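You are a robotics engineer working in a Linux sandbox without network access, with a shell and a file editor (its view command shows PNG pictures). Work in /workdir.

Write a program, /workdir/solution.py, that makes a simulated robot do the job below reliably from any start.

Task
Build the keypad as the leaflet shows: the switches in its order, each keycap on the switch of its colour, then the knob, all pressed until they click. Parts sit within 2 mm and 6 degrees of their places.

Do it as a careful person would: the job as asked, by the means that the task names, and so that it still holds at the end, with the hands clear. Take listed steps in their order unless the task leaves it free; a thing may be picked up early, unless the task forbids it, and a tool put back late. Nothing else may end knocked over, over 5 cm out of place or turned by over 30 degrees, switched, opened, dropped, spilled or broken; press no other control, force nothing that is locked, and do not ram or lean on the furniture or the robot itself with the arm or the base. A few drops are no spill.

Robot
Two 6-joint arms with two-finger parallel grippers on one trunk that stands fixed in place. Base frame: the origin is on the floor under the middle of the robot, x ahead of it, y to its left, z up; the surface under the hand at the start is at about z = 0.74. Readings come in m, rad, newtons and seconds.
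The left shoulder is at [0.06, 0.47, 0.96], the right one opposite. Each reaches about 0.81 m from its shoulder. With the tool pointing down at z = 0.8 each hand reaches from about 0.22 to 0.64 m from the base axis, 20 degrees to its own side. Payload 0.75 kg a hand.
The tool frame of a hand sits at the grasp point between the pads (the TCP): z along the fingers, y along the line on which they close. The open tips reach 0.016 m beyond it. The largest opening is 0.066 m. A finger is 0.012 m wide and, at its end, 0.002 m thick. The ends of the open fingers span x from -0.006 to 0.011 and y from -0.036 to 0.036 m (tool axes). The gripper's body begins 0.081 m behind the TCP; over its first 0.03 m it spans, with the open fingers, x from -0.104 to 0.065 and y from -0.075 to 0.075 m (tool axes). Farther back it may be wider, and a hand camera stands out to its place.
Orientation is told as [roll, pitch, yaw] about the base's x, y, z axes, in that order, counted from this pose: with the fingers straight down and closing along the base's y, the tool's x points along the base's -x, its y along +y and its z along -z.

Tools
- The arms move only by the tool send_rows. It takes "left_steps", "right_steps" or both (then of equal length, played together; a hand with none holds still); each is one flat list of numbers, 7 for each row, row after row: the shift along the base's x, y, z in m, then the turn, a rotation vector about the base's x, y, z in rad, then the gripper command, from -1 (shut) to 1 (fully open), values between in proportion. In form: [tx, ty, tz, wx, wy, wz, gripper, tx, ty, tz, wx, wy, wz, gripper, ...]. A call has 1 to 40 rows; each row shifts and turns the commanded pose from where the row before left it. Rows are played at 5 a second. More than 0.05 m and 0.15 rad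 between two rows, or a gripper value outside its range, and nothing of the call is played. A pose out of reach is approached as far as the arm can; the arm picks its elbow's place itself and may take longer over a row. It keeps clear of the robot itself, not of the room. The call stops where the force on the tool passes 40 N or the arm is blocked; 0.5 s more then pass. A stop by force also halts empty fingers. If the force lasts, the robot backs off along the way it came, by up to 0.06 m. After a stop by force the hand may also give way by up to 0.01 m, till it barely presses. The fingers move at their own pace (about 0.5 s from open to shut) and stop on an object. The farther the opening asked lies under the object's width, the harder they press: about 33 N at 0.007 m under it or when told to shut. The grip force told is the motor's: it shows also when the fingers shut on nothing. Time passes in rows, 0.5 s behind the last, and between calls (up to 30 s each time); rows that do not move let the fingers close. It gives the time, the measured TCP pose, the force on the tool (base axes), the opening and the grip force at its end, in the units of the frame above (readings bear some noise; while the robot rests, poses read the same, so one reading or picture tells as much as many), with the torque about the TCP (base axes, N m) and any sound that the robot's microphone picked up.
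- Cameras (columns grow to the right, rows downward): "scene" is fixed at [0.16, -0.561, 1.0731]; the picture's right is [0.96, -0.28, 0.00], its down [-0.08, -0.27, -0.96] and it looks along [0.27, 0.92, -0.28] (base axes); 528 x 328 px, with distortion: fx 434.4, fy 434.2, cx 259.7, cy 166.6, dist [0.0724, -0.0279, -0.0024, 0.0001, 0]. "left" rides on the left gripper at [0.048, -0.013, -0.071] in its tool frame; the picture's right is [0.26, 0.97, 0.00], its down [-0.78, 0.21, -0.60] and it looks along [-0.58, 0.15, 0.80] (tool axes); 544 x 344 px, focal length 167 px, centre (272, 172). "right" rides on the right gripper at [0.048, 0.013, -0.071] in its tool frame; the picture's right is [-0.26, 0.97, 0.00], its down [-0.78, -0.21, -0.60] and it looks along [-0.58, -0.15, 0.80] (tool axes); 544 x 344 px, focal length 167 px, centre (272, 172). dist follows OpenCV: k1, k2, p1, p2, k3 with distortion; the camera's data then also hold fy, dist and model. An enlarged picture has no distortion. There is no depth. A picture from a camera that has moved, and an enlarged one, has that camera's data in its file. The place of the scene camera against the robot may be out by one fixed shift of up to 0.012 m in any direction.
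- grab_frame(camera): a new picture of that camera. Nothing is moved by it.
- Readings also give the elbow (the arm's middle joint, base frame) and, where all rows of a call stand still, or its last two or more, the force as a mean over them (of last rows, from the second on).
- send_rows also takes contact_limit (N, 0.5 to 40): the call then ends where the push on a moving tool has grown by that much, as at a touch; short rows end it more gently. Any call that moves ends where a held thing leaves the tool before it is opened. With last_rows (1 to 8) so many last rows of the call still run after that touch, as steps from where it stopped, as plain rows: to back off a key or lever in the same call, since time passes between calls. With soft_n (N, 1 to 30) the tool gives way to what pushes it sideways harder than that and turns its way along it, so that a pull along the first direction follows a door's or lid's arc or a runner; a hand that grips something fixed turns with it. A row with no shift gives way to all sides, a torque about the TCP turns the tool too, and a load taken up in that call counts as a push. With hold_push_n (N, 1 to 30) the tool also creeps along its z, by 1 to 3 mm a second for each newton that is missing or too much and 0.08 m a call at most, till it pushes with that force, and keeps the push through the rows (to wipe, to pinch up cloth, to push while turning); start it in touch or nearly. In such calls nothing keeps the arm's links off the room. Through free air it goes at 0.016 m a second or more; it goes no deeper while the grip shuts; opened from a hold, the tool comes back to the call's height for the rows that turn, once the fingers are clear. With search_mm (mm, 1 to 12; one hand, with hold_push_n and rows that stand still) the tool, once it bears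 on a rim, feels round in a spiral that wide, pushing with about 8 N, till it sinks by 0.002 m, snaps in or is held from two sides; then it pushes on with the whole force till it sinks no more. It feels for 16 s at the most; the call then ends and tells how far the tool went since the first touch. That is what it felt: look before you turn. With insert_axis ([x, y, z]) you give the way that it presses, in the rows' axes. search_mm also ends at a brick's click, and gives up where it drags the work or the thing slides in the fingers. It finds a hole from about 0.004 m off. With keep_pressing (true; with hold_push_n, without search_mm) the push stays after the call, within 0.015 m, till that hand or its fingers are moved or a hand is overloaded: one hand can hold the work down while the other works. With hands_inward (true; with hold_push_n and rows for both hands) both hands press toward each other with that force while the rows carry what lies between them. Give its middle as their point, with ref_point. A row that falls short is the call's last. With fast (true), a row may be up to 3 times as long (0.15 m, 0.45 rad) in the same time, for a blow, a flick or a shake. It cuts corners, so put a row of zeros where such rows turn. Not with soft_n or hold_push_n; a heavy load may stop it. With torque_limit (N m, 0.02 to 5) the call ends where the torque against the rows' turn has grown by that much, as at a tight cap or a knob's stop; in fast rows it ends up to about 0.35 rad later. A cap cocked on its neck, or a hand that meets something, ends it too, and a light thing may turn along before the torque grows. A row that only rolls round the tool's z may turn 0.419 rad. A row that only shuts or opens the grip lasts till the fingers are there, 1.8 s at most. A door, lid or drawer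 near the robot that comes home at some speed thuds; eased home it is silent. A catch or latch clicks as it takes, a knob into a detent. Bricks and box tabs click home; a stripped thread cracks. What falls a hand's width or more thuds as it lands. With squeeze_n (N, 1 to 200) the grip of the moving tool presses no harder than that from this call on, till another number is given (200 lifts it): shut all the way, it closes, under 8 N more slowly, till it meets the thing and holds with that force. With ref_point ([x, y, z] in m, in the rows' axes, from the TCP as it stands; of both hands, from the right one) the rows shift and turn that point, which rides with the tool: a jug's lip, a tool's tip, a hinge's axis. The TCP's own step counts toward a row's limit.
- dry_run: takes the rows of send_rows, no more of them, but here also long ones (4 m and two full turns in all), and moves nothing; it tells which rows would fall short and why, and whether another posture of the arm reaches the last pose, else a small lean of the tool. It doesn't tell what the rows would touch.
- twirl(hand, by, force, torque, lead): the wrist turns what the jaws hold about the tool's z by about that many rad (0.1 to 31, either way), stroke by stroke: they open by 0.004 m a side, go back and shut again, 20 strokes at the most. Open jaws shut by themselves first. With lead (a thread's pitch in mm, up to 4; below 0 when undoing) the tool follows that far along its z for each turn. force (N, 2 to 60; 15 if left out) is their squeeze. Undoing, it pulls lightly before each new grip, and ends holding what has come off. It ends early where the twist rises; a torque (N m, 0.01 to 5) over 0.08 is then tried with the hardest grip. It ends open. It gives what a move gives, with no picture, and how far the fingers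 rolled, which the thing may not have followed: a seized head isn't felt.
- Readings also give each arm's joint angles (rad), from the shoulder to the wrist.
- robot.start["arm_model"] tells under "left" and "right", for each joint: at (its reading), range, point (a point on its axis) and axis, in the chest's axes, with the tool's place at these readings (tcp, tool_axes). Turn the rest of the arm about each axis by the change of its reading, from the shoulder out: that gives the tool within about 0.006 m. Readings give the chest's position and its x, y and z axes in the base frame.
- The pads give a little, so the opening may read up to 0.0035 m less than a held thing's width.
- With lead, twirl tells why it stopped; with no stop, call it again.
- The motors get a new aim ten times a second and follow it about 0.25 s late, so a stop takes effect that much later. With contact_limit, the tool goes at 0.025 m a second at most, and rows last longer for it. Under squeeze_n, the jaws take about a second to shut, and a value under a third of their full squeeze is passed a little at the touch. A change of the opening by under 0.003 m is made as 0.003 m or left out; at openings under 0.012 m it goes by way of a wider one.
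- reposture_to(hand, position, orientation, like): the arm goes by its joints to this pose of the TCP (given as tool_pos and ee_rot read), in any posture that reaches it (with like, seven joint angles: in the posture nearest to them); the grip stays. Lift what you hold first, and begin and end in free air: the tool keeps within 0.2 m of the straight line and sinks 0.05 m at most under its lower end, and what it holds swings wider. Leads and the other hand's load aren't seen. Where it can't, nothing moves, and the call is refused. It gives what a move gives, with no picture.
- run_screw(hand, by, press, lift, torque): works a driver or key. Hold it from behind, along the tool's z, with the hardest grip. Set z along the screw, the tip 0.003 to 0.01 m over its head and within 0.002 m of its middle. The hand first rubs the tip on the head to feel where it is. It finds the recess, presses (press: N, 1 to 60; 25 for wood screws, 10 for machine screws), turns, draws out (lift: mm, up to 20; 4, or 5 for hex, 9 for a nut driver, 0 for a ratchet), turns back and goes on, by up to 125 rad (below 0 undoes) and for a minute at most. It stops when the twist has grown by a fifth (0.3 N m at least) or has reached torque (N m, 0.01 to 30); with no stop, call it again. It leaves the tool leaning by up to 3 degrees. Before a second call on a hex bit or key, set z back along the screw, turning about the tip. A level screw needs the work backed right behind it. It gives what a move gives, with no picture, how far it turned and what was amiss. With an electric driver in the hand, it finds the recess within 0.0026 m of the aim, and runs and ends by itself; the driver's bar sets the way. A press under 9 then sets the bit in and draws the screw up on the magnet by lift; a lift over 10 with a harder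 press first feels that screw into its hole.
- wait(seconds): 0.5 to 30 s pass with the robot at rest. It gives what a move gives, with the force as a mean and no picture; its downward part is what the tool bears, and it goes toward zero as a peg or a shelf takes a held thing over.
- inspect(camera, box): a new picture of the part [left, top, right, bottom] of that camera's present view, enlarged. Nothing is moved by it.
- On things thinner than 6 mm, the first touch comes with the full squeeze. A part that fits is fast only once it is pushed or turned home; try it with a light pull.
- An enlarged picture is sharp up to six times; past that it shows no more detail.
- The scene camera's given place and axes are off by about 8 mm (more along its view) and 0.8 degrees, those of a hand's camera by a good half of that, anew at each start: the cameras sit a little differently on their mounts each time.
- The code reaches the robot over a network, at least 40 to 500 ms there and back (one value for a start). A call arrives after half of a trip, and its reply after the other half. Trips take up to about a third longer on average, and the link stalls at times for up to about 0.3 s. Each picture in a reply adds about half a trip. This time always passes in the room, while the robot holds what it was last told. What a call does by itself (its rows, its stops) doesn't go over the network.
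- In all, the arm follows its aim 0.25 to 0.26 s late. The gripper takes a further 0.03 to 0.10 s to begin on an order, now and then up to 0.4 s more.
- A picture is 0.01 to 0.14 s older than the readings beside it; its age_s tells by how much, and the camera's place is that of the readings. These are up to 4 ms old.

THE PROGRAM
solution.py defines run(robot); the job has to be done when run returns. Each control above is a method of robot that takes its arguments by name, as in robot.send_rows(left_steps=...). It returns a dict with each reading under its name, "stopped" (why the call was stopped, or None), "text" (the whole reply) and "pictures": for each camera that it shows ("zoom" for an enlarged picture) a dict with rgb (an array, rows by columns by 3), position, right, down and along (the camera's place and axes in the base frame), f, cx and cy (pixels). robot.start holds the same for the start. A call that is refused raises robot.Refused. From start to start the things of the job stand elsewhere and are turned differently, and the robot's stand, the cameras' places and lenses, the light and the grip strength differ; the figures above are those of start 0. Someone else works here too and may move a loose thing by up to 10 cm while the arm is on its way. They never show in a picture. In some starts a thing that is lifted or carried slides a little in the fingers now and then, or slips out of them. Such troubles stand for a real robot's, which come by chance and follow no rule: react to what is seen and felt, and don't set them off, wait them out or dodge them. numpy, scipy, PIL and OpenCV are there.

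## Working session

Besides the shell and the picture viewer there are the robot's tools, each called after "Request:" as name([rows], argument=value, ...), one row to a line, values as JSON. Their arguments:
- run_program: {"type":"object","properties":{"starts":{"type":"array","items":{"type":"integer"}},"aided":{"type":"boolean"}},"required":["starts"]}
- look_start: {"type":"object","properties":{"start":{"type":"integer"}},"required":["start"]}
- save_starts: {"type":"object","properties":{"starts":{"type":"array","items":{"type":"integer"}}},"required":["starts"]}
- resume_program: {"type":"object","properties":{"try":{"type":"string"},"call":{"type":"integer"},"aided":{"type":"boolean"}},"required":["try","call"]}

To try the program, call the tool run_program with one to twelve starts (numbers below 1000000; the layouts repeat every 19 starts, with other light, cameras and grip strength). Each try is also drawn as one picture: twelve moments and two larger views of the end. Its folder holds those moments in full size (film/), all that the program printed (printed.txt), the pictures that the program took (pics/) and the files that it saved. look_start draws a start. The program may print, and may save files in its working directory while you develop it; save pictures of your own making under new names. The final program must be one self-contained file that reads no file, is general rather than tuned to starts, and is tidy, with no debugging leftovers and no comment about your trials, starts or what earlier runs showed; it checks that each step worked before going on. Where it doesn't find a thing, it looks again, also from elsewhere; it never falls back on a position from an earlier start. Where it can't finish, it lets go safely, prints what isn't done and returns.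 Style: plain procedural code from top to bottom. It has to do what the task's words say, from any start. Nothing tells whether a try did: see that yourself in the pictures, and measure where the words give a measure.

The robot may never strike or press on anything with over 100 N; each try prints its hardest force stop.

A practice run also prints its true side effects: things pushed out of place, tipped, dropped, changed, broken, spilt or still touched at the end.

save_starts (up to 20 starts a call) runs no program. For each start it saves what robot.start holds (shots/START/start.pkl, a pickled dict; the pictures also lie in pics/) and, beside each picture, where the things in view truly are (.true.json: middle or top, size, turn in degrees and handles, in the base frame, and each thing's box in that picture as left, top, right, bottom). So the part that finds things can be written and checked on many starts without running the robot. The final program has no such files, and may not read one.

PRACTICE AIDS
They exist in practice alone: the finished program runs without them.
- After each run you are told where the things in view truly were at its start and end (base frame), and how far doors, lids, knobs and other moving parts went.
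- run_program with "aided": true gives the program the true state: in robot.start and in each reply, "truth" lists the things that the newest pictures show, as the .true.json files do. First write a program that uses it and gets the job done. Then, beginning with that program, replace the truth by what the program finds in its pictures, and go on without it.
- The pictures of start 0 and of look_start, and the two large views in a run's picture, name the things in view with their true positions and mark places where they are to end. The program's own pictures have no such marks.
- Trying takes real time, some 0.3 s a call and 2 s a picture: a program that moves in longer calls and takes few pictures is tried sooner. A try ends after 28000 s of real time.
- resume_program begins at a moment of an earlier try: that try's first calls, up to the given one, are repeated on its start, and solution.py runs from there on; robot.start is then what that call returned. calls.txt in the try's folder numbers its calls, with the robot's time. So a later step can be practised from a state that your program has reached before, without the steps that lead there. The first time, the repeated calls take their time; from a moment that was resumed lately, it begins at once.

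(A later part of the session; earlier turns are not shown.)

```bash
cd /workdir && sed -n 920,1420p solution.py
```

```text
def plan_grip(world, arm, part, seats):
    """Effort and grip for a loose part, and whether the grip also serves at the seat, whose efforts are by lean."""
    if part["tilt"]:
        return *plan_roll(world, arm, part), False
    picks = {lean: plan_pick(world, arm, part, lean, False) for lean in seats}
    lean = min(seats, key=lambda lean: picks[lean][0] + seats[lean])
    if arm is world["main"] and picks[lean][0] + seats[lean] < 1:
        return *picks[lean], True
    return *min((plan_pick(world, arm, part, lean, True) for lean in LEANS), key=lambda option: option[0]), False


def plan_aside(world, arm, part):
    """A pose for the held part on free wood, well within the main arm's reach. It may stand tilted, to drop flat."""
    table = ~grown(~grown(world["table"], 4), 22)
    places = np.c_[GRID[::8, ::8][table[::8, ::8]], np.zeros(table[::8, ::8].sum())] + RESTS_AT[part["kind"]] * UP
    reach = np.linalg.norm((places - world["main"]["points"][0])[:, :2], axis=1)
    costs = np.linalg.norm((places - hand(arm)[:3, 3])[:, :2], axis=1) + 5 * (reach - 0.53).clip(min=0)
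    grip, balls = inv(part["in hand"]), hand_balls(WIDTH[part["kind"]] + SPARE)
    slope = np.arctan2(-grip[0, 2], grip[2, 2])
    tilts = slope - np.clip(slope, min(LEANS), max(LEANS)) + np.sign(slope) * np.array([0, 0.2, 0.4])
    options = []
    for index in np.argsort(costs):
        others = [np.linalg.norm((place - places[index])[:2]) for _, place in world["spots"]]
        if min(others, default=1) > 0.045 and is_apart(world, places[index]):
            for tilt in tilts:
                tip = frame(turn([0, tilt, 0]), WIDTH[part["kind"]] / 2 * abs(np.sin(tilt)) * UP)
                cost, pose = easiest(world, arm, frame(None, places[index]), 12, tip @ grip, balls)
                options.append((cost + 1.3 * abs(tilt) + 3 * costs[index], pose @ tip))
            if sum(np.isfinite(option[0]) for option in options) > 8:
                break
    cost, pose = min(options, key=lambda option: option[0], default=(np.inf, None))
    return pose if np.isfinite(cost) else None


def is_apart(world, place):
    """Whether a place leaves the hand room from case, leaflet and trunk."""
    point = np.array([place])
    return (case_distance(world["case"], point)[0] > 0.04 and place[0] > 0.26
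            and box_distance(apply(inv(world["leaflet"]), point), (-0.21, 0, -1), (0.21, 0.2, 1))[0] > 0.08)


def plan_shift(world):
    """A short slide of the case, past the loose parts, after which the main hand reaches every seat well."""
    table = ~grown(~grown(world["table"], 20), 32)
    places = np.array([place for _, place in world["spots"]]).reshape(-1, 3)
    steps = np.arange(-14, 15) * 0.01
    options = []
    for shift in (np.array([x, y, 0]) for x in steps for y in steps):
        if all(table[cell_of(end + shift)] for end in apply(world["case"], box(70, 0, 0))):
            gaps = np.array([case_distance(shifted(world["case"], step), places) for step in np.linspace(0, shift, 12)])
            crowding = (gaps[0].clip(max=0.025) - gaps.min(axis=0)).clip(min=0).sum()
            options.append((4 * np.linalg.norm(shift) + 20 * crowding, shift))
    best = (np.inf, None)
    for cost, shift in sorted(options, key=lambda option: option[0]):
        moved = {**world, "case": shifted(world["case"], shift)}
        if cost < best[0]:
            cost += max(min(plan_seat(moved, world["main"], kind, place, grip_on(kind, lean))[0] for lean in SEAT_LEANS)
                        for kind, place in (("switch", 0), ("switch", 4), ("knob", 0)))
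            best = min(best, (cost, shift), key=lambda option: option[0])
    return best[1]


def plan_case_grip(world, shift):
    """The main hand's pose in the case's axes that serves best before and after a slide; None where none does."""
    moved, balls = {**world, "case": shifted(world["case"], shift)}, hand_balls(WIDEST)
    grips = [spin(yaw, np.array([x, -2, -9]) * MM) @ frame(turn([0, -lean, 0]) @ turn([roll, 0, 0]))
             for x in (0, -20, 20, -40, 40, -60, 60) for yaw in (0, np.pi)
             for lean in LEANS for roll in (0, 0.1, -0.1, 0.2, -0.2)]
    costs = [max(effort(state, world["main"], state["case"] @ grip, balls) for state in (world, moved))
             + 3 * abs(grip[0, 3]) + abs(grip[2, 1]) for grip in grips]
    return grips[np.argmin(costs)] if np.isfinite(min(costs)) else None


# ---------------------------------------------------------------- searching the table

def park(world, arm):
    side = np.sign(arm["points"][0, 1])
    goal = spin(0, [0.26, 0.32 * side, 1.05])
    return np.linalg.norm(gap(hand(arm), goal)) < 0.06 or travel(world, arm, goal, TRAVEL if world["order"] else 1.03)


def make_room(world, arm):
    return all(park(world, other) for other in world["arms"] if other is not arm)


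def visit(world, arm, point):
    """Points the fingers at a place, leaning as reach and room demand. A held part hides less from farther off."""
    out, back = outward(arm, frame(None, point)), frame(None, (0.27 if arm["held"] else 0.15) * UP)
    poses = [spin(np.arctan2(out[1], out[0]) + yaw, point) @ frame(turn([0, -lean, 0])) @ back
             for lean in (0, 0.2, 0.4, 0.6) for yaw in (0, 0.7, -0.7)]
    if not arm["held"]:
        arm["opening"] = WIDEST if arm["calibrated"] else 0.04
    for pose in poses:
        if (stretch(arm, pose) < 0.575 and posture(arm, pose) is not None
                and clearance(world, pose, hand_balls(WIDEST)) > 0.02):
            if not (make_room(world, arm) and travel(world, arm, pose)):
                return False
            if arm["calibrated"] or calibrate(arm):
                return True
    return False


def spots_around(view, case):
    """The spots of a view without the keypad's broad patch, into which that of a part right beside it would run."""
    cells = GRID.reshape(-1, 2)
    distance = case_distance(case, np.c_[cells, np.full(len(cells), TABLE)]).reshape(GRID.shape[:2])
    broad = grown(~grown(~(view["neutral"] | view["vivid"]), 9), 11) & (distance < 0.03)
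    spots = find_spots({**view, "neutral": view["neutral"] & ~broad})
    return [(colour, place) for colour, place in spots if colour in VIVID or distance[cell_of(place)] > 0.008]


def scan(world, arm, zoom=1.6):
    """Takes a wide picture of what the fingers point at, and renews what is known of the table there."""
    pic = look(arm, apply(hand(arm), -0.2 * UP), zoom)
    masks = colour_masks(pic)
    view = top_view(pic, eye(arm), masks, TABLE + 0.008)
    shown = blur(view["wood"], 10) > 0.6
    world["table"] |= view["wood"]
    fresh = find_spots(view) if world["case"] is None else spots_around(view, world["case"])
    world["spots"] = fresh + [(colour, place) for colour, place in world["spots"] if not shown[cell_of(place)]
                              and not any(hue == colour and np.linalg.norm(place - new) < 0.03 for hue, new in fresh)]
    return pic, eye(arm), masks


def read_leaflet(world, arm, guess):
    """Reads the order of the colours from the leaflet's view from above, starting at the end away from the knob."""
    pic = look(arm, apply(guess @ BOARD, PRINTED_KEYS[3]), 3)
    guesses = [(SHAPES["leaflet"], guess)]
    _, seen, quality = best_fit(arm, [pic], guesses, 0.012, [0.02] * 3 + [0.03] * 3)
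    masks, order = colour_masks(pic), []
    for key in PRINTED_KEYS:
        points = apply(seen @ BOARD, np.vstack([circle(3, 0), circle(6, 0)]) + key)
        order += [name for name in VIVID + ("white",) if sample(pic, masks[name], points).mean() > 0.5]
    if quality > 0.6 and len(set(order)) == 5:
        pose = eye(arm) @ seen
        world["leaflet"], world["order"] = spin(yaw_of(pose), [*pose[:2, 3], TABLE]), order


def look_around(world, shift):
    """Scans the table with both hands from high up, reads the leaflet if need be, and gives where the case may be."""
    cases = []
    for arm in world["arms"]:
        side = np.sign(arm["points"][0, 1])
        if not arm["held"]:
            arm["opening"] = WIDEST
        wrist = spin(-0.3 * side, [0.27, (0.16 + 0.07 * shift) * side, 1.26])
        for pitch in np.array([-0.27, 0, 0.27, 0.54]) + 0.08 * shift:
            pose = wrist @ frame(turn([0, -pitch, 0])) @ frame(None, -0.216 * UP)
            if make_room(world, arm) and travel(world, arm, pose, TRAVEL if world["order"] else 1.03):
                scanned = scan(world, arm, 1.3)
                cases.append(find_case(*scanned))
                if not world["order"]:
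                    score, guess = find_leaflet(*scanned)
                    if score > 0.3:
                        read_leaflet(world, arm, guess)
    return [pose for score, pose in sorted(cases, key=lambda found: -found[0])[:2] if score > 0.25]


def workload(world, arm, case):
    """How far an arm has to reach for the case and, counting less, for the loose parts."""
    radii = [radius(arm, frame(None, place)) for _, place in world["spots"]]
    return radius(arm, case) + 0.3 * sum(radii) / max(len(radii), 1)


def locate_case(world, near):
    """Looks for the whole keypad from above, round a place. The arm that does so is the main arm from then on."""
    arm = min(world["arms"], key=lambda arm: workload(world, arm, near) - holding(arm))
    for _ in range(3):
        if not visit(world, arm, near[:3, 3]):
            return False
        score, found = find_case(*scan(world, arm))
        if score < 0.2:
            return False
        if np.linalg.norm(gap(near, found)[:3]) < 0.03:
            shape = keypad_shape(world["seated"])
            pics = [look(arm, found[:3, 3], 9 * np.linalg.norm(gap(eye(arm), found)[:3]))]
            guesses = [(shape, found @ spin(end + yaw)) for end in (0, np.pi) for yaw in (-0.1, -0.05, 0, 0.05, 0.1)]
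            seen = best_fit(arm, pics, guesses, 0.009, [0.01] * 3 + [0.04] * 3)[1]
            _, seen, quality = best_fit(arm, pics, [(shape, eye(arm) @ seen)], 0.003, [0.01] * 3 + [0.04] * 3)
            if quality > 0.6:
                world["case"], world["main"] = stand(arm, "case", seen), arm
                return True
        near = found
    return False


def find_keypad(world):
    """Finds the case where it was or else anywhere, and on the first call the leaflet too."""
    if world["case"] is not None and locate_case(world, world["case"]):
        return True
    for shift in range(3):
        places = look_around(world, shift)
        if world["order"] and any(locate_case(world, place) for place in places):
            return True
    return False


def shows_socket(pic, seen):
    """Whether a cap's upper face is dark in the middle, which tells one on its top from an upright one."""
    inner, outer = (sample(pic, pic["smooth"], apply(seen, circle(size, 11.35))).sum(axis=1) for size in (2.3, 5.6))
    return np.median(inner) < 0.9 * np.median(outer)


def identify(arm, kind, hue, place):
    """Tells from a close picture whether a part of this kind rests at a spot. Gives its tilt and pose, or None."""
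    pic = look(arm, place + 0.007 * UP, 6)
    kinds = ("knob",) if hue == "black" else ("switch", "cap")
    upright = [(other, 0, yaw) for other in kinds for yaw in range(0, 90, 18)]
    tipped = [(kind, tilt, yaw) for tilt in TIPPED[kind] for yaw in range(0, 360, 15)]
    best, needed = None, 0.5
    for options in (upright, tipped):
        guesses = [(loose_shape(other, tilt), spin(np.radians(yaw), [*place[:2], RESTS_AT[other]]))
                   for other, tilt, yaw in options]
        index, seen, quality = best_fit(arm, [pic], guesses, 0.005, [0.005] * 3 + [0.02, 0.02, 0.3])
        other, tilt, _ = options[index]
        if other == "cap" and tilt in (0, np.pi) and shows_socket(pic, seen) != (tilt > 0):
            quality = 0
        if quality > needed and abs((eye(arm) @ seen)[2, 3] - RESTS_AT[other]) < 0.018:
            best = (other, tilt, seen)
        if quality > 0.75:
            break
        needed = max(quality + 0.05, 0.6)
    return {"tilt": best[1], "pose": stand(arm, kind, best[2])} if best and best[0] == kind else None


def arms_for(world, place):
    """The arms, the better one for a place first: the main arm, unless it is clearly too far off."""
    return sorted(world["arms"],
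                  key=lambda arm: max(radius(arm, frame(None, place)), 0.58) + 0.05 * (arm is not world["main"]))


def locate(world, kind, colour, second_choice):
    """Looks at one spot of the colour after another till it finds the part. Gives the arm that saw it, and the part."""
    for shift in range(3):
        visited = []
        for _ in range(6):
            places = [place for hue, place in world["spots"] if hue == colour
                      and np.linalg.norm(place - world["case"][:3, 3]) < 0.5
                      and all(np.linalg.norm(place - other) > 0.025 for other in visited)]
            if not places:
                break
            place = min(places, key=lambda place: np.linalg.norm(place - world["case"][:3, 3]))
            arm = arms_for(world, place)[second_choice]
            visited.append(place)
            if not visit(world, arm, place):
                continue
            scan(world, arm)
            for hue, spot in sorted(world["spots"], key=lambda spot: spot[0] != colour):
                if (hue == colour or (hue, kind) == ("black", "switch")) and np.linalg.norm(spot - place) < 0.05:
                    visited.append(spot)
                    found = identify(arm, kind, hue, spot)
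                    if found:
                        return arm, {"kind": kind, "colour": colour, **found}
        if shift < 2:
            look_around(world, shift + 1)
    return None, None


# ---------------------------------------------------------------- handling the parts

MEETS = {"switch": 5 * MM, "cap": 2.5 * MM, "knob": 11.5 * MM}
LIGHT, FIRM = 14, 35


def straddle(world, arm, part, grip):
    """Brings the open fingers round a loose part, looking twice on the way. Gives how far off they are, or None."""
    for _ in range(3):
        if not (travel(world, arm, above(arm, part["pose"] @ grip, 0.062))
                and run_in(arm, part["pose"] @ grip, 0.048) and sight_part(arm, part, 0.012)
                and run_in(arm, part["pose"] @ grip, 0.018) and sight_part(arm, part, 0.003)):
            return None
        arrived = creep_to(arm, part["pose"] @ grip, (0.01, 0.005, 0))
        squared = part["pose"] @ spin(yaw_of(grip))
        miss = squared[:3, :3].T @ gap(part["pose"] @ grip, hand(arm))[:3]
        if arrived and (np.abs(miss) < np.array([2.5, 4, 1.3]) * MM).all():
            return miss
        if arm["force"][2] > 10:
            break
    return None


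def pick(world, arm, part, grip):
    """Takes a part off the table, and tells whether it is in the fingers."""
    arm["opening"] = span(part["kind"], grip) + SPARE
    choose_slant(arm, part["pose"])
    miss = straddle(world, arm, part, grip)
    if miss is None:
        world["failed"].append(part["pose"] @ grip)
        rise(arm, 0.028)
        return False
    twist = yaw_of(grip)
    squared = shifted(lying(part["kind"], part["tilt"] * np.cos(twist)), -miss * [1, 0, 1])
    part["in hand"] = inv(grip) @ spin(twist) @ squared
    part["taken at"] = hand(arm) @ part["in hand"]
    world["spots"] = [spot for spot in world["spots"] if np.linalg.norm((spot[1] - part["pose"][:3, 3])[:2]) > 0.016]
    arm["held"], arm["clicks"] = part, min(arm["clicks"], 0)
    set_opening(arm, 0)
    return holding(arm) and rise(arm, 0.03) and holding(arm)


def let_go(arm):
    arm["held"] = None
    set_opening(arm, arm["width"] + SPARE)
    rise(arm, 0.028)


def put_down(world, arm, pose):
    """Brings the held part to a pose on the table, and tells whether it got there."""
    goal = pose @ inv(arm["held"]["in hand"])
    choose_slant(arm, goal)
    if not (travel(world, arm, above(arm, goal, 0.055)) and holding(arm) and run_in(arm, goal, 0.04)
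            and run_in(arm, goal, 0.018) and holding(arm)):
        return False
    if creep_to(arm, goal, (0.008,)):
        lower(arm, 0.02)
    return True


def set_aside(world, arm):
    """Leaves the held part on a free spot or else where it came from, and notes where to look for it again."""
    part = arm["held"]
    if holding(arm):
        for pose in (plan_aside(world, arm, part), part["taken at"]):
            if pose is not None and holding(arm) and put_down(world, arm, pose):
                break
    world["spots"].append((part["colour"], np.append(hand(arm)[:2, 3], TABLE)))
    let_go(arm)


def meeting_pose(world, part, seat):
    """The hand's pose at which the held part comes to its seat's rim."""
    return shifted(world["case"] @ seat @ inv(part["in hand"]), MEETS[part["kind"]] * UP)


def is_in(kind, off):
    """Whether a part that is this far off its seat has got past the rim."""
    return off[2] < min(MEETS[kind], 3.2 * MM) and np.linalg.norm(off[:2]) < 2.5 * MM


def insert(world, arm, seat, drift):
    """Lowers the held part onto its seat, aiming against the drift, and presses. Gives how far off it came down."""
    part, kind = arm["held"], arm["held"]["kind"]
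    for _ in range(3):
        goal = shifted(meeting_pose(world, part, seat), -drift)
        if not (run_in(arm, goal, 0.015) and creep_to(arm, goal, (0.01, 0.005))
                and sight_keypad(arm, world, seat, 0) and sight_held(arm)):
            return None
        goal = shifted(meeting_pose(world, part, seat), -drift)
        miss = gap(hand(arm), above(arm, goal, hand(arm)[2, 3] - goal[2, 3]))
        if np.linalg.norm(miss[:2]) < 1.3 * MM and np.linalg.norm(miss[3:]) < 0.025:
            break
    creep_to(arm, goal, (0,))
    lower(arm, MEETS[kind] + 0.002)
    off = gap(world["case"] @ seat, hand(arm) @ part["in hand"])
    if not holding(arm):
        return None
    press(arm, FIRM if is_in(kind, off) and kind != "switch" else LIGHT, goal[2, 3] - MEETS[kind] - 2 * MM)
    return off[:3]


def bring(world, arm, place):
    """Carries the held part to the keypad. Gives its seat once it is in or has slipped out right over it, or None."""
    part, missed = arm["held"], np.zeros(3)
    for _ in range(6):
        cost, seat = plan_seat(world, arm, part["kind"], place, inv(part["in hand"]))
        goal = meeting_pose(world, part, seat)
        if not holding(arm):
            return seat if np.linalg.norm(gap(hand(arm), goal)[:2]) < 0.012 else None
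        if not np.isfinite(cost):
            return None
        choose_slant(arm, goal, -world["case"][:3, 0])
        if not (travel(world, arm, above(arm, goal, 0.042)) and holding(arm)
                and run_in(arm, goal, 0.028) and sight_held(arm)):
            continue
        if apply(seat @ inv(part["in hand"]), box(7, 0, 0))[:, 2].min() < -2.7 * MM:
            return None
        if not sight_keypad(arm, world, seat, 0.008):
            if not find_keypad(world):
                return None
            continue
        off = insert(world, arm, seat, (1.3 * MM * arm["slant"] + 0.4 * MM * outward(arm, goal) + missed) * [1, 1, 0])
        if off is not None:
            if clicked(arm) or is_in(part["kind"], gap(world["case"] @ seat, hand(arm) @ part["in hand"])):
                return seat
            missed = np.clip(missed + 0.35 * off, -MM, MM)
    world["failed"].append(world["case"] @ seat @ inv(part["in hand"]))
    return None


def push_home(world, arm, kind, seat, height):
    """Presses with the shut fingertips on a part that stands a height over its seat."""
    home = frame(hand(arm)[:3, :3], apply(world["case"] @ seat, TOP[kind] * UP))
    goal = shifted(home, (height + 2 * MM) * UP)
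    set_opening(arm, 0)
    for _ in range(3):
        arrived = run_in(arm, goal, 0.015) and creep_to(arm, goal, (0.01, 0.005, 0))
        if arrived and np.linalg.norm(gap(hand(arm), goal)[:2]) < 1.8 * MM:
            lower(arm, height + 0.005)
            press(arm, FIRM, home[2, 3] - 4 * MM)
            break
    rise(arm, 0.018)
    set_opening(arm, WIDTH[kind] + SPARE)


def settle(world, arm, kind, seat):
    """Checks that a part that was let go sits on its seat, and pushes it home if it has not clicked yet."""
    for _ in range(3):
        lifted = shifted(seat, (0 if clicked(arm) else PROUD) * UP)
        off = sight_seated(arm, world, kind, seat) if sight_keypad(arm, world, seat, 0.004, [(kind, lifted)]) else None
        if clicked(arm):
            return True
        if off is not None and np.linalg.norm(off[:2]) < 3 * MM:
            push_home(world, arm, kind, seat, max(off[2], PROUD))
        else:
            rise(arm, 0.005)
    return clicked(arm)


def take_back(world, arm, part, seat):
    """Grips a part on its seat as it was held before, for one that is cocked there does not go home."""
    goal = shifted(world["case"] @ seat @ inv(part["in hand"]), PROUD * UP)
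    world["failed"].append(goal)
    if run_in(arm, goal, 0.015) and creep_to(arm, goal, (0.01, 0.005, 0)) and gap(goal, hand(arm))[2] < 2 * MM:
        arm["held"] = part
        set_opening(arm, 0)
    else:
        rise(arm, 0.028)


def shift_case(world):
    """Takes the case by its sides and moves it to where its seats are easy to reach."""
    arm, shift = world["main"], plan_shift(world)
    grip = None if shift is None else plan_case_grip(world, shift)
    if grip is None or not make_room(world, arm):
        return
    arm["opening"], arm["clicks"] = WIDEST, min(arm["clicks"], 0)
    choose_slant(arm, world["case"] @ grip)
    arm["slant"] *= [0.6, 0.6, 1]
    if (travel(world, arm, above(arm, world["case"] @ grip, 0.055)) and run_in(arm, world["case"] @ grip, 0.04)
            and sight_keypad(arm, world, frame(None, grip[:3, 3] * [1, 0, 0]), 0.008)
            and run_in(arm, world["case"] @ grip, 0.022) and creep_to(arm, world["case"] @ grip, (0.015, 0.007, 0))
            and set_opening(arm, 0) and arm["width"] > 0.04):
        start = hand(arm)
        goal = shifted(start, shift)
        if sweep(arm, upward(start, 0.008) + line(shifted(start, 0.008 * UP), above(arm, goal, 0.015), 0.008)):
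            run_in(arm, goal, 0.003)
        lower(arm, 0.012)
        world["case"] = shifted(world["case"], gap(start, hand(arm))[:3] * [1, 1, 0])
    let_go(arm)
    find_keypad(world)


def install(world, kind, colour, place):
    """Gets one part into its place. One that is too far for that is first brought nearer, by either arm."""
    second_choice, shifts = False, 0
    for _ in range(12):
        seats = {lean: plan_seat(world, world["main"], kind, place, grip_on(kind, lean))[0] for lean in SEAT_LEANS}
        if min(seats.values()) > 0.5 and shifts < 3:
            shift_case(world)
            shifts += 1
            continue
        arm, part = locate(world, kind, colour, second_choice)
        if part is None:
            return False
        cost, grip, at_once = plan_grip(world, arm, part, seats)
        second_choice = not np.isfinite(cost) and not second_choice
        if not np.isfinite(cost):
            continue
        picked = pick(world, arm, part, grip)
        seat = bring(world, arm, place) if picked and at_once else None
        if seat is not None:
            let_go(arm)
            if settle(world, arm, kind, seat):
                world["seated"].append((kind, seat_of(kind, place)))
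                return True
            take_back(world, arm, part, seat)
        if arm["held"]:
            set_aside(world, arm)
    return False


def run(robot):
    arms = [new_arm(robot, name) for name in ("left", "right")]
    world = {"arms": arms, "main": None, "case": None, "leaflet": None, "order": None,
             "seated": [], "spots": [], "failed": [], "table": np.zeros(GRID.shape[:2], bool)}
    if find_keypad(world):
        steps = [(kind, colour, place) for kind in ("switch", "cap") for place, colour in enumerate(world["order"])]
        steps.append(("knob", "black", 0))
        while steps and install(world, *steps[0]):
            steps.pop(0)
        left = ", ".join(f"{colour} {kind}" for kind, colour, _ in steps)
        print(f"Not done: {left}." if left else "The keypad is built.")
    else:
        print("Nothing is done: the leaflet or the case was not found.")
    for arm in sorted(arms, key=lambda arm: hand(arm)[2, 3]):
        park(world, arm)
```

```bash
cd /workdir && grep -nE "log\(|\bdev\b|\bsys\b|truth|open\(|pickle|TODO" solution.py; awk 'length>120{print FILENAME": "FNR}' solution.py; python3 -m pyflakes solution.py 2>&1 | head; python3 -c "
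import ast,re
s=open('solution.py').read(); t=ast.parse(s)
names=[n.name for n in t.body if isinstance(n,ast.FunctionDef)]
for n in t.body:
    if isinstance(n,ast.Assign):
        for x in ast.walk(n.targets[0]):
            if isinstance(x,ast.Name): names.append(x.id)
print([n for n in names if len(re.findall(r'\b'+n+r'\b',s))<2])
import solution"; cp solution.py tmp/final_048.py; md5sum solution.py
```

```text
683:    logs = np.log(pic["smooth"] + 8)
python3.13: No module named pyflakes
[]
a749fb76cc0794d61ee926555aa9ed97  solution.py
```

Request:
run_program(starts=[350,351,352,353,354,355,356,357,358,359,360,361])

```text
start 350: the program ran to its end; ended at 751 s after 655 calls; force stops 0; side effects: none; picture: runs/048_start350/film.png
truly, at the start (base frame, m): keypad case middle [0.338, 0.14, 0.756], turned 163.0 degrees; green key switch middle [0.424, -0.047, 0.748], turned 71.0 degrees; green keycap middle [0.313, 0.361, 0.746], turned -75.0 degrees; red key switch middle [0.552, 0.072, 0.748], turned -33.0 degrees; red keycap middle [0.461, 0.101, 0.746], turned -62.0 degrees; white key switch middle [0.373, 0.298, 0.748], turned 102.0 degrees; white keycap middle [0.299, 0.054, 0.746], turned -71.0 degrees; blue key switch middle [0.396, 0.061, 0.748], turned 54.0 degrees; blue keycap middle [0.466, 0.165, 0.746], turned -71.0 degrees; yellow key switch middle [0.473, -0.114, 0.748], turned -82.0 degrees; yellow keycap middle [0.349, 0.066, 0.746], turned -104.0 degrees; keypad knob middle [0.28, 0.238, 0.748], turned 38.0 degrees
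truly, at the end (base frame, m): keypad case middle [0.336, 0.139, 0.756], turned 163.0 degrees; green key switch middle [0.388, 0.122, 0.762], turned 163.0 degrees; green keycap middle [0.388, 0.122, 0.772], turned -107.0 degrees; red key switch middle [0.37, 0.127, 0.762], turned -17.0 degrees; red keycap middle [0.37, 0.127, 0.772], turned -17.0 degrees; white key switch middle [0.352, 0.133, 0.762], turned 73.0 degrees; white keycap middle [0.352, 0.133, 0.772], turned -17.0 degrees; blue key switch middle [0.333, 0.138, 0.762], turned 73.0 degrees; blue keycap middle [0.333, 0.138, 0.772], turned -16.0 degrees; yellow key switch middle [0.315, 0.144, 0.762], turned -17.0 degrees; yellow keycap middle [0.315, 0.144, 0.772], turned -107.0 degrees; keypad knob middle [0.282, 0.153, 0.769], turned 29.0 degrees; speaker volume knob middle [0.625, -0.495, 0.91], turned to 0.0 degrees (shut 0.0, open 270.0)
truly, parts that move: speaker volume knob turns from 0 (shut) to 270 (open) degrees: 0 at the start, 0 to 0 on the way, 0 at the end
The keypad is built.

start 351: the program ran to its end; ended at 653 s after 523 calls; force stops 0; side effects: none; picture: runs/048_start351/film.png
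truly, at the start (base frame, m): keypad case middle [0.455, 0.181, 0.756], turned -175.0 degrees; green key switch middle [0.526, 0.018, 0.748], turned 88.0 degrees; green keycap middle [0.408, -0.009, 0.746], turned -136.0 degrees; red key switch middle [0.415, -0.102, 0.748], turned 157.0 degrees; red keycap middle [0.437, 0.06, 0.746], turned -150.0 degrees; white key switch middle [0.331, -0.052, 0.748], turned -33.0 degrees; white keycap middle [0.306, 0.308, 0.746], turned 123.0 degrees; blue key switch middle [0.383, 0.258, 0.748], turned -145.0 degrees; blue keycap middle [0.341, 0.141, 0.746], turned -66.0 degrees; yellow key switch middle [0.372, 0.039, 0.748], turned 157.0 degrees; yellow keycap middle [0.523, 0.273, 0.746], turned -76.0 degrees; keypad knob middle [0.344, 0.353, 0.748], turned -40.0 degrees; keypad leaflet middle [0.701, 0.194, 0.873], turned -96.0 degrees
truly, at the end (base frame, m): keypad case middle [0.449, 0.181, 0.756], turned -175.0 degrees; green key switch middle [0.504, 0.184, 0.762], turned 4.0 degrees; green keycap middle [0.504, 0.184, 0.772], turned -85.0 degrees; red keycap middle [0.485, 0.182, 0.772], turned -86.0 degrees; white keycap middle [0.466, 0.181, 0.772], turned -176.0 degrees; blue key switch middle [0.447, 0.179, 0.762], turned -86.0 degrees; blue keycap middle [0.447, 0.179, 0.772], turned 4.0 degrees; yellow key switch middle [0.428, 0.178, 0.762], turned -176.0 degrees; yellow keycap middle [0.428, 0.178, 0.772], turned -85.0 degrees; keypad knob middle [0.393, 0.175, 0.769], turned -68.0 degrees
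truly, parts that move: speaker volume knob turns from 0 (shut) to 270 (open) degrees: 0 at the start, 0 to 0 on the way, 0 at the end
The keypad is built.

start 352: the program ran to its end; ended at 740 s after 581 calls; force stops 0; side effects: none; picture: runs/048_start352/film.png
truly, at the start (base frame, m): keypad case middle [0.503, 0.22, 0.756], turned 117.0 degrees; green key switch middle [0.417, 0.05, 0.748], turned 100.0 degrees; green keycap middle [0.375, 0.167, 0.746], turned -108.0 degrees; red key switch middle [0.319, -0.068, 0.748], turned -25.0 degrees; red keycap middle [0.395, 0.245, 0.746], turned -93.0 degrees; white key switch middle [0.378, 0.048, 0.748], turned 118.0 degrees; white keycap middle [0.309, 0.028, 0.746], turned -54.0 degrees; blue key switch middle [0.352, -0.029, 0.748], turned 45.0 degrees; blue keycap middle [0.56, 0.379, 0.746], turned -156.0 degrees; yellow key switch middle [0.529, -0.032, 0.748], turned -141.0 degrees; yellow keycap middle [0.602, 0.178, 0.746], turned -71.0 degrees; keypad knob middle [0.313, 0.24, 0.748], turned 117.0 degrees; keypad leaflet middle [0.76, 0.181, 0.873], turned -93.0 degrees
truly, at the end (base frame, m): keypad case middle [0.503, 0.221, 0.756], turned 117.0 degrees; green key switch middle [0.526, 0.171, 0.762], turned 116.0 degrees; green keycap middle [0.526, 0.171, 0.772], turned -153.0 degrees; red keycap middle [0.518, 0.188, 0.772], turned -153.0 degrees; white key switch middle [0.509, 0.205, 0.762], turned 117.0 degrees; white keycap middle [0.509, 0.205, 0.772], turned -63.0 degrees; blue key switch middle [0.5, 0.222, 0.762], turned -153.0 degrees; blue keycap middle [0.5, 0.222, 0.772], turned -63.0 degrees; yellow key switch middle [0.491, 0.239, 0.762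], turned -153.0 degrees; yellow keycap middle [0.491, 0.239, 0.772], turned 28.0 degrees; keypad knob middle [0.476, 0.27, 0.769], turned 129.0 degrees
truly, parts that move: speaker volume knob turns from 0 (shut) to 270 (open) degrees: 0 at the start, 0 to 0 on the way, 0 at the end
The keypad is built.

start 353: the program ran to its end; ended at 777 s after 643 calls; force stops 0; side effects: none; picture: runs/048_start353/film.png
truly, at the start (base frame, m): keypad case middle [0.537, 0.192, 0.756], turned -78.0 degrees; green key switch middle [0.425, 0.252, 0.748], turned 83.0 degrees; green keycap middle [0.317, 0.224, 0.746], turned 59.0 degrees; red key switch middle [0.576, -0.051, 0.748], turned 2.0 degrees; red keycap middle [0.393, 0.434, 0.746], turned 22.0 degrees; white key switch middle [0.37, 0.154, 0.748], turned 57.0 degrees; white keycap middle [0.47, 0.22, 0.746], turned -90.0 degrees; blue key switch middle [0.518, 0.331, 0.748], turned 96.0 degrees; blue keycap middle [0.445, 0.151, 0.746], turned -123.0 degrees; yellow key switch middle [0.42, 0.047, 0.748], turned -37.0 degrees; yellow keycap middle [0.556, -0.01, 0.746], turned 121.0 degrees; keypad knob middle [0.562, 0.386, 0.748], turned 153.0 degrees; keypad leaflet middle [0.763, 0.195, 0.873], turned -78.0 degrees
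truly, at the end (base frame, m): keypad case middle [0.535, 0.193, 0.756], turned -78.0 degrees; green key switch middle [0.526, 0.248, 0.762], turned 12.0 degrees; green keycap middle [0.526, 0.248, 0.772], turned 10.0 degrees; red keycap middle [0.53, 0.229, 0.772], turned -79.0 degrees; white key switch middle [0.534, 0.21, 0.762], turned 12.0 degrees; white keycap middle [0.534, 0.21, 0.772], turned -169.0 degrees; blue key switch middle [0.538, 0.192, 0.762], turned 12.0 degrees; blue keycap middle [0.538, 0.192, 0.772], turned -168.0 degrees; yellow key switch middle [0.542, 0.173, 0.762], turned 102.0 degrees; yellow keycap middle [0.542, 0.173, 0.772], turned -168.0 degrees; keypad knob middle [0.549, 0.139, 0.769], turned -133.0 degrees
The keypad is built.

start 354: the program ran to its end; ended at 842 s after 614 calls; force stops 0; side effects: none; picture: runs/048_start354/film.png
truly, at the start (base frame, m): keypad case middle [0.346, -0.006, 0.756], turned -176.0 degrees; green key switch middle [0.452, 0.165, 0.748], turned 137.0 degrees; green keycap middle [0.367, 0.426, 0.746], turned 110.0 degrees; red key switch middle [0.323, 0.163, 0.748], turned -132.0 degrees; red keycap middle [0.402, 0.18, 0.746], turned 81.0 degrees; white key switch middle [0.411, -0.072, 0.748], turned 127.0 degrees; white keycap middle [0.529, 0.22, 0.746], turned -158.0 degrees; blue key switch middle [0.285, 0.261, 0.748], turned 5.0 degrees; blue keycap middle [0.265, 0.204, 0.746], turned -137.0 degrees; yellow key switch middle [0.573, -0.073, 0.748], turned 35.0 degrees; yellow keycap middle [0.542, 0.32, 0.746], turned -111.0 degrees; keypad knob middle [0.492, 0.005, 0.748], turned -136.0 degrees; keypad leaflet middle [0.726, 0.129, 0.873], turned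 -92.0 degrees
truly, at the end (base frame, m): keypad case middle [0.344, -0.002, 0.756], turned -174.0 degrees; green key switch middle [0.399, 0.002, 0.762], turned 6.0 degrees; green keycap middle [0.399, 0.002, 0.772], turned 7.0 degrees; red key switch middle [0.38, 0.0, 0.762], turned 96.0 degrees; red keycap middle [0.38, 0.0, 0.772], turned 97.0 degrees; white key switch middle [0.361, -0.002, 0.762], turned 96.0 degrees; white keycap middle [0.361, -0.002, 0.772], turned 97.0 degrees; blue key switch middle [0.342, -0.004, 0.762], turned -83.0 degrees; blue keycap middle [0.342, -0.004, 0.772], turned -84.0 degrees; yellow key switch middle [0.323, -0.006, 0.762], turned 96.0 degrees; yellow keycap middle [0.323, -0.006, 0.772], turned -173.0 degrees; keypad knob middle [0.288, -0.01, 0.769], turned -167.0 degrees; speaker volume knob middle [0.625, -0.495, 0.91], turned to 0.0 degrees (shut 0.0, open 270.0)
truly, parts that move: speaker volume knob turns from 0 (shut) to 270 (open) degrees: 0 at the start, 0 to 0 on the way, 0 at the end
The keypad is built.

start 355: the program ran to its end; ended at 703 s after 554 calls; force stops 0; side effects: none; picture: runs/048_start355/film.png
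truly, at the start (base frame, m): keypad case middle [0.402, -0.124, 0.756], turned 28.0 degrees; green key switch middle [0.326, -0.261, 0.748], turned -65.0 degrees; green keycap middle [0.316, -0.023, 0.746], turned -103.0 degrees; red key switch middle [0.425, -0.209, 0.748], turned -169.0 degrees; red keycap middle [0.384, 0.018, 0.746], turned -12.0 degrees; white key switch middle [0.507, -0.01, 0.748], turned 51.0 degrees; white keycap middle [0.242, -0.065, 0.746], turned 139.0 degrees; blue key switch middle [0.212, -0.274, 0.748], turned -153.0 degrees; blue keycap middle [0.255, -0.167, 0.746], turned -95.0 degrees; yellow key switch middle [0.287, -0.325, 0.748], turned -47.0 degrees; yellow keycap middle [0.548, -0.193, 0.746], turned 136.0 degrees; keypad knob middle [0.303, -0.078, 0.748], turned -7.0 degrees; keypad leaflet middle [0.601, -0.354, 0.873], turned -139.0 degrees
truly, at the end (base frame, m): keypad case middle [0.402, -0.125, 0.756], turned 29.0 degrees; green keycap middle [0.353, -0.15, 0.772], turned -151.0 degrees; red key switch middle [0.37, -0.141, 0.762], turned -150.0 degrees; red keycap middle [0.37, -0.141, 0.772], turned 119.0 degrees; white key switch middle [0.387, -0.132, 0.762], turned 29.0 degrees; white keycap middle [0.387, -0.132, 0.772], turned -151.0 degrees; blue keycap middle [0.403, -0.122, 0.772], turned -61.0 degrees; yellow keycap middle [0.42, -0.113, 0.772], turned -151.0 degrees; keypad knob middle [0.45, -0.096, 0.769], turned -36.0 degrees; keypad leaflet middle [0.601, -0.354, 0.873], turned -139.0 degrees
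The keypad is built.

start 356: the program ran to its end; ended at 716 s after 534 calls; force stops 0; side effects: none; picture: runs/048_start356/film.png
truly, at the start (base frame, m): keypad case middle [0.421, 0.156, 0.756], turned 118.0 degrees; green key switch middle [0.348, 0.017, 0.748], turned 16.0 degrees; green keycap middle [0.442, 0.362, 0.746], turned 180.0 degrees; red key switch middle [0.285, 0.166, 0.748], turned -111.0 degrees; red keycap middle [0.3, 0.34, 0.746], turned -23.0 degrees; white key switch middle [0.332, 0.129, 0.748], turned 80.0 degrees; white keycap middle [0.326, 0.186, 0.746], turned -84.0 degrees; blue key switch middle [0.264, 0.282, 0.748], turned -128.0 degrees; blue keycap middle [0.238, 0.377, 0.746], turned -28.0 degrees; yellow key switch middle [0.319, -0.044, 0.748], turned 100.0 degrees; yellow keycap middle [0.396, 0.286, 0.746], turned -106.0 degrees; keypad knob middle [0.352, 0.323, 0.748], turned -123.0 degrees; keypad leaflet middle [0.597, 0.245, 0.873], turned -91.0 degrees; speaker volume knob middle [0.575, -0.445, 0.91], turned to 0.0 degrees (shut 0.0, open 270.0)
truly, at the end (base frame, m): keypad case middle [0.418, 0.159, 0.756], turned 117.0 degrees; green keycap middle [0.442, 0.109, 0.772], turned -61.0 degrees; red keycap middle [0.433, 0.126, 0.772], turned -62.0 degrees; white key switch middle [0.424, 0.143, 0.762], turned 27.0 degrees; white keycap middle [0.424, 0.143, 0.772], turned -63.0 degrees; blue key switch middle [0.415, 0.16, 0.762], turned -152.0 degrees; blue keycap middle [0.415, 0.16, 0.772], turned -62.0 degrees; yellow key switch middle [0.407, 0.177, 0.762], turned 117.0 degrees; yellow keycap middle [0.407, 0.177, 0.772], turned -153.0 degrees; keypad knob middle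 [0.391, 0.208, 0.769], turned -136.0 degrees; speaker volume knob middle [0.575, -0.445, 0.91], turned to 0.0 degrees (shut 0.0, open 270.0); keypad leaflet middle [0.597, 0.245, 0.873], turned -91.0 degrees; black speaker middle [0.572, -0.495, 0.825], turned -93.0 degrees
truly, parts that move: speaker volume knob turns from 0 (shut) to 270 (open) degrees: 0 at the start, 0 to 0 on the way, 0 at the end
The keypad is built.

start 357: the program ran to its end; ended at 654 s after 582 calls; force stops 0; side effects: none; picture: runs/048_start357/film.png
truly, at the start (base frame, m): keypad case middle [0.434, 0.066, 0.756], turned -90.0 degrees; green key switch middle [0.491, 0.237, 0.748], turned 75.0 degrees; green keycap middle [0.525, -0.003, 0.746], turned 130.0 degrees; red key switch middle [0.313, 0.073, 0.748], turned -21.0 degrees; red keycap middle [0.36, 0.17, 0.746], turned -50.0 degrees; white key switch middle [0.363, 0.079, 0.748], turned 130.0 degrees; white keycap middle [0.294, -0.066, 0.746], turned -100.0 degrees; blue key switch middle [0.287, -0.026, 0.748], turned 34.0 degrees; blue keycap middle [0.366, 0.126, 0.746], turned -113.0 degrees; yellow key switch middle [0.514, 0.141, 0.748], turned -61.0 degrees; yellow keycap middle [0.417, 0.191, 0.746], turned 119.0 degrees; keypad knob middle [0.512, 0.087, 0.748], turned -55.0 degrees; keypad leaflet middle [0.691, 0.176, 0.873], turned -88.0 degrees; speaker volume knob middle [0.625, -0.495, 0.91], turned to 0.0 degrees (shut 0.0, open 270.0)
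truly, at the end (base frame, m): keypad case middle [0.432, 0.067, 0.756], turned -89.0 degrees; green key switch middle [0.433, 0.122, 0.762], turned 1.0 degrees; green keycap middle [0.433, 0.122, 0.772], turned -179.0 degrees; red keycap middle [0.433, 0.103, 0.772], turned -89.0 degrees; white key switch middle [0.434, 0.084, 0.762], turned 91.0 degrees; white keycap middle [0.434, 0.084, 0.772], turned -90.0 degrees; blue keycap middle [0.434, 0.065, 0.772], turned -179.0 degrees; yellow key switch middle [0.434, 0.046, 0.762], turned 90.0 degrees; yellow keycap middle [0.434, 0.046, 0.772], turned 91.0 degrees; keypad knob middle [0.435, 0.011, 0.769], turned -63.0 degrees; speaker volume knob middle [0.625, -0.495, 0.91], turned to 0.0 degrees (shut 0.0, open 270.0)
truly, parts that move: speaker volume knob turns from 0 (shut) to 270 (open) degrees: 0 at the start, 0 to 0 on the way, 0 at the end
The keypad is built.

start 358: the program ran to its end; ended at 899 s after 577 calls; force stops 0; side effects: none; picture: runs/048_start358/film.png
truly, at the start (base frame, m): keypad case middle [0.452, 0.076, 0.756], turned -178.0 degrees; green key switch middle [0.36, -0.009, 0.748], turned 126.0 degrees; green keycap middle [0.53, 0.279, 0.746], turned -76.0 degrees; red key switch middle [0.41, -0.02, 0.748], turned 52.0 degrees; red keycap middle [0.343, 0.093, 0.746], turned -134.0 degrees; white key switch middle [0.416, 0.155, 0.748], turned 42.0 degrees; white keycap middle [0.409, 0.378, 0.746], turned -119.0 degrees; blue key switch middle [0.366, 0.273, 0.748], turned 32.0 degrees; blue keycap middle [0.502, 0.146, 0.746], turned -83.0 degrees; yellow key switch middle [0.273, 0.278, 0.748], turned 60.0 degrees; yellow keycap middle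 [0.359, 0.177, 0.746], turned -180.0 degrees; keypad knob middle [0.379, 0.223, 0.748], turned 168.0 degrees; keypad leaflet middle [0.689, 0.221, 0.873], turned -95.0 degrees
truly, at the end (base frame, m): keypad case middle [0.451, 0.078, 0.756], turned -180.0 degrees; green keycap middle [0.506, 0.076, 0.772], turned -88.0 degrees; red keycap middle [0.487, 0.076, 0.772], turned 90.0 degrees; white key switch middle [0.468, 0.076, 0.762], turned -90.0 degrees; white keycap middle [0.468, 0.076, 0.772], turned 90.0 degrees; blue key switch middle [0.449, 0.076, 0.762], turned 90.0 degrees; blue keycap middle [0.449, 0.076, 0.772], turned -89.0 degrees; yellow key switch middle [0.43, 0.076, 0.762], turned 90.0 degrees; yellow keycap middle [0.43, 0.076, 0.772], turned 90.0 degrees; keypad knob middle [0.395, 0.075, 0.769], turned 154.0 degrees; speaker volume knob middle [0.625, -0.445, 0.91], turned to 0.0 degrees (shut 0.0, open 270.0)
truly, parts that move: speaker volume knob turns from 0 (shut) to 270 (open) degrees: 0 at the start, 0 to 0 on the way, 0 at the end
The keypad is built.

start 359: the program ran to its end; ended at 844 s after 672 calls; force stops 0; side effects: none; picture: runs/048_start359/film.png
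truly, at the start (base frame, m): keypad case middle [0.432, -0.124, 0.756], turned -122.0 degrees; green key switch middle [0.487, 0.044, 0.748], turned -120.0 degrees; green keycap middle [0.473, -0.245, 0.746], turned -96.0 degrees; red key switch middle [0.607, -0.182, 0.748], turned -146.0 degrees; red keycap middle [0.272, -0.166, 0.746], turned 26.0 degrees; white key switch middle [0.364, -0.22, 0.748], turned 13.0 degrees; white keycap middle [0.348, -0.011, 0.746], turned 104.0 degrees; blue key switch middle [0.297, -0.134, 0.748], turned -170.0 degrees; blue keycap middle [0.503, -0.212, 0.746], turned 131.0 degrees; yellow key switch middle [0.412, 0.034, 0.748], turned 9.0 degrees; yellow keycap middle [0.488, -0.014, 0.746], turned 48.0 degrees; keypad knob middle [0.586, -0.016, 0.748], turned -121.0 degrees; keypad leaflet middle [0.683, -0.294, 0.873], turned -132.0 degrees
truly, at the end (base frame, m): keypad case middle [0.43, -0.128, 0.756], turned -123.0 degrees; green key switch middle [0.461, -0.083, 0.762], turned -123.0 degrees; green keycap middle [0.461, -0.083, 0.772], turned -123.0 degrees; red keycap middle [0.451, -0.099, 0.772], turned 57.0 degrees; white key switch middle [0.44, -0.115, 0.762], turned 57.0 degrees; white keycap middle [0.44, -0.115, 0.772], turned 147.0 degrees; blue key switch middle [0.43, -0.131, 0.762], turned -122.0 degrees; blue keycap middle [0.43, -0.131, 0.772], turned 148.0 degrees; yellow key switch middle [0.42, -0.147, 0.762], turned -123.0 degrees; yellow keycap middle [0.42, -0.147, 0.772], turned 57.0 degrees; keypad knob middle [0.401, -0.176, 0.769], turned -70.0 degrees
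The keypad is built.

start 360: the program ran to its end; ended at 688 s after 515 calls; force stops 0; side effects: none; picture: runs/048_start360/film.png
truly, at the start (base frame, m): keypad case middle [0.481, 0.105, 0.756], turned -179.0 degrees; green key switch middle [0.442, 0.175, 0.748], turned 104.0 degrees; green keycap middle [0.555, 0.237, 0.746], turned -25.0 degrees; red key switch middle [0.377, 0.008, 0.748], turned 44.0 degrees; red keycap middle [0.421, 0.376, 0.746], turned -161.0 degrees; white key switch middle [0.342, -0.049, 0.748], turned 90.0 degrees; white keycap middle [0.479, 0.21, 0.746], turned 99.0 degrees; blue key switch middle [0.444, 0.298, 0.748], turned 130.0 degrees; blue keycap middle [0.38, 0.317, 0.746], turned 110.0 degrees; yellow key switch middle [0.515, 0.166, 0.748], turned -157.0 degrees; yellow keycap middle [0.416, -0.029, 0.746], turned -100.0 degrees; keypad knob middle [0.371, 0.099, 0.748], turned -64.0 degrees
truly, at the end (base frame, m): keypad case middle [0.481, 0.105, 0.756], turned -180.0 degrees; green keycap middle [0.536, 0.103, 0.772], turned 1.0 degrees; red key switch middle [0.517, 0.103, 0.762], turned -90.0 degrees; red keycap middle [0.517, 0.103, 0.772], turned 92.0 degrees; white key switch middle [0.498, 0.103, 0.762], turned -179.0 degrees; white keycap middle [0.498, 0.103, 0.772], turned -89.0 degrees; blue key switch middle [0.479, 0.103, 0.762], turned -179.0 degrees; blue keycap middle [0.479, 0.103, 0.772], turned 1.0 degrees; yellow key switch middle [0.46, 0.102, 0.762], turned -90.0 degrees; yellow keycap middle [0.46, 0.102, 0.772], turned 2.0 degrees; keypad knob middle [0.425, 0.102, 0.769], turned -53.0 degrees
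truly, parts that move: speaker volume knob turns from 0 (shut) to 270 (open) degrees: 0 at the start, 0 to 0 on the way, 0 at the end
The keypad is built.

start 361: the program ran to its end; ended at 774 s after 596 calls; force stops 0; side effects: none; picture: runs/048_start361/film.png
truly, at the start (base frame, m): keypad case middle [0.396, 0.113, 0.756], turned -94.0 degrees; green key switch middle [0.438, 0.294, 0.748], turned -66.0 degrees; green keycap middle [0.453, 0.225, 0.746], turned -94.0 degrees; red key switch middle [0.333, 0.227, 0.748], turned 85.0 degrees; red keycap middle [0.308, 0.416, 0.746], turned -62.0 degrees; white key switch middle [0.465, 0.118, 0.748], turned 155.0 degrees; white keycap middle [0.523, 0.367, 0.746], turned -74.0 degrees; blue key switch middle [0.385, 0.219, 0.748], turned 118.0 degrees; blue keycap middle [0.335, 0.294, 0.746], turned 16.0 degrees; yellow key switch middle [0.469, -0.069, 0.748], turned -143.0 degrees; yellow keycap middle [0.285, 0.26, 0.746], turned 0.0 degrees; keypad knob middle [0.476, 0.178, 0.748], turned 121.0 degrees; keypad leaflet middle [0.711, 0.221, 0.873], turned -78.0 degrees
truly, at the end (base frame, m): keypad case middle [0.393, 0.114, 0.756], turned -93.0 degrees; green key switch middle [0.398, 0.169, 0.762], turned -94.0 degrees; green keycap middle [0.398, 0.169, 0.772], turned 176.0 degrees; red key switch middle [0.397, 0.15, 0.762], turned -3.0 degrees; red keycap middle [0.397, 0.15, 0.772], turned -93.0 degrees; white key switch middle [0.396, 0.131, 0.762], turned 87.0 degrees; white keycap middle [0.396, 0.131, 0.772], turned -3.0 degrees; blue key switch middle [0.395, 0.112, 0.762], turned 87.0 degrees; blue keycap middle [0.395, 0.112, 0.772], turned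 -3.0 degrees; yellow key switch middle [0.394, 0.093, 0.762], turned 177.0 degrees; yellow keycap middle [0.394, 0.093, 0.772], turned -93.0 degrees; keypad knob middle [0.392, 0.058, 0.769], turned 89.0 degrees; speaker volume knob middle [0.625, -0.445, 0.91], turned to 0.0 degrees (shut 0.0, open 270.0)
truly, parts that move: speaker volume knob turns from 0 (shut) to 270 (open) degrees: 0 at the start, 0 to 0 on the way, 0 at the end
The keypad is built.
```

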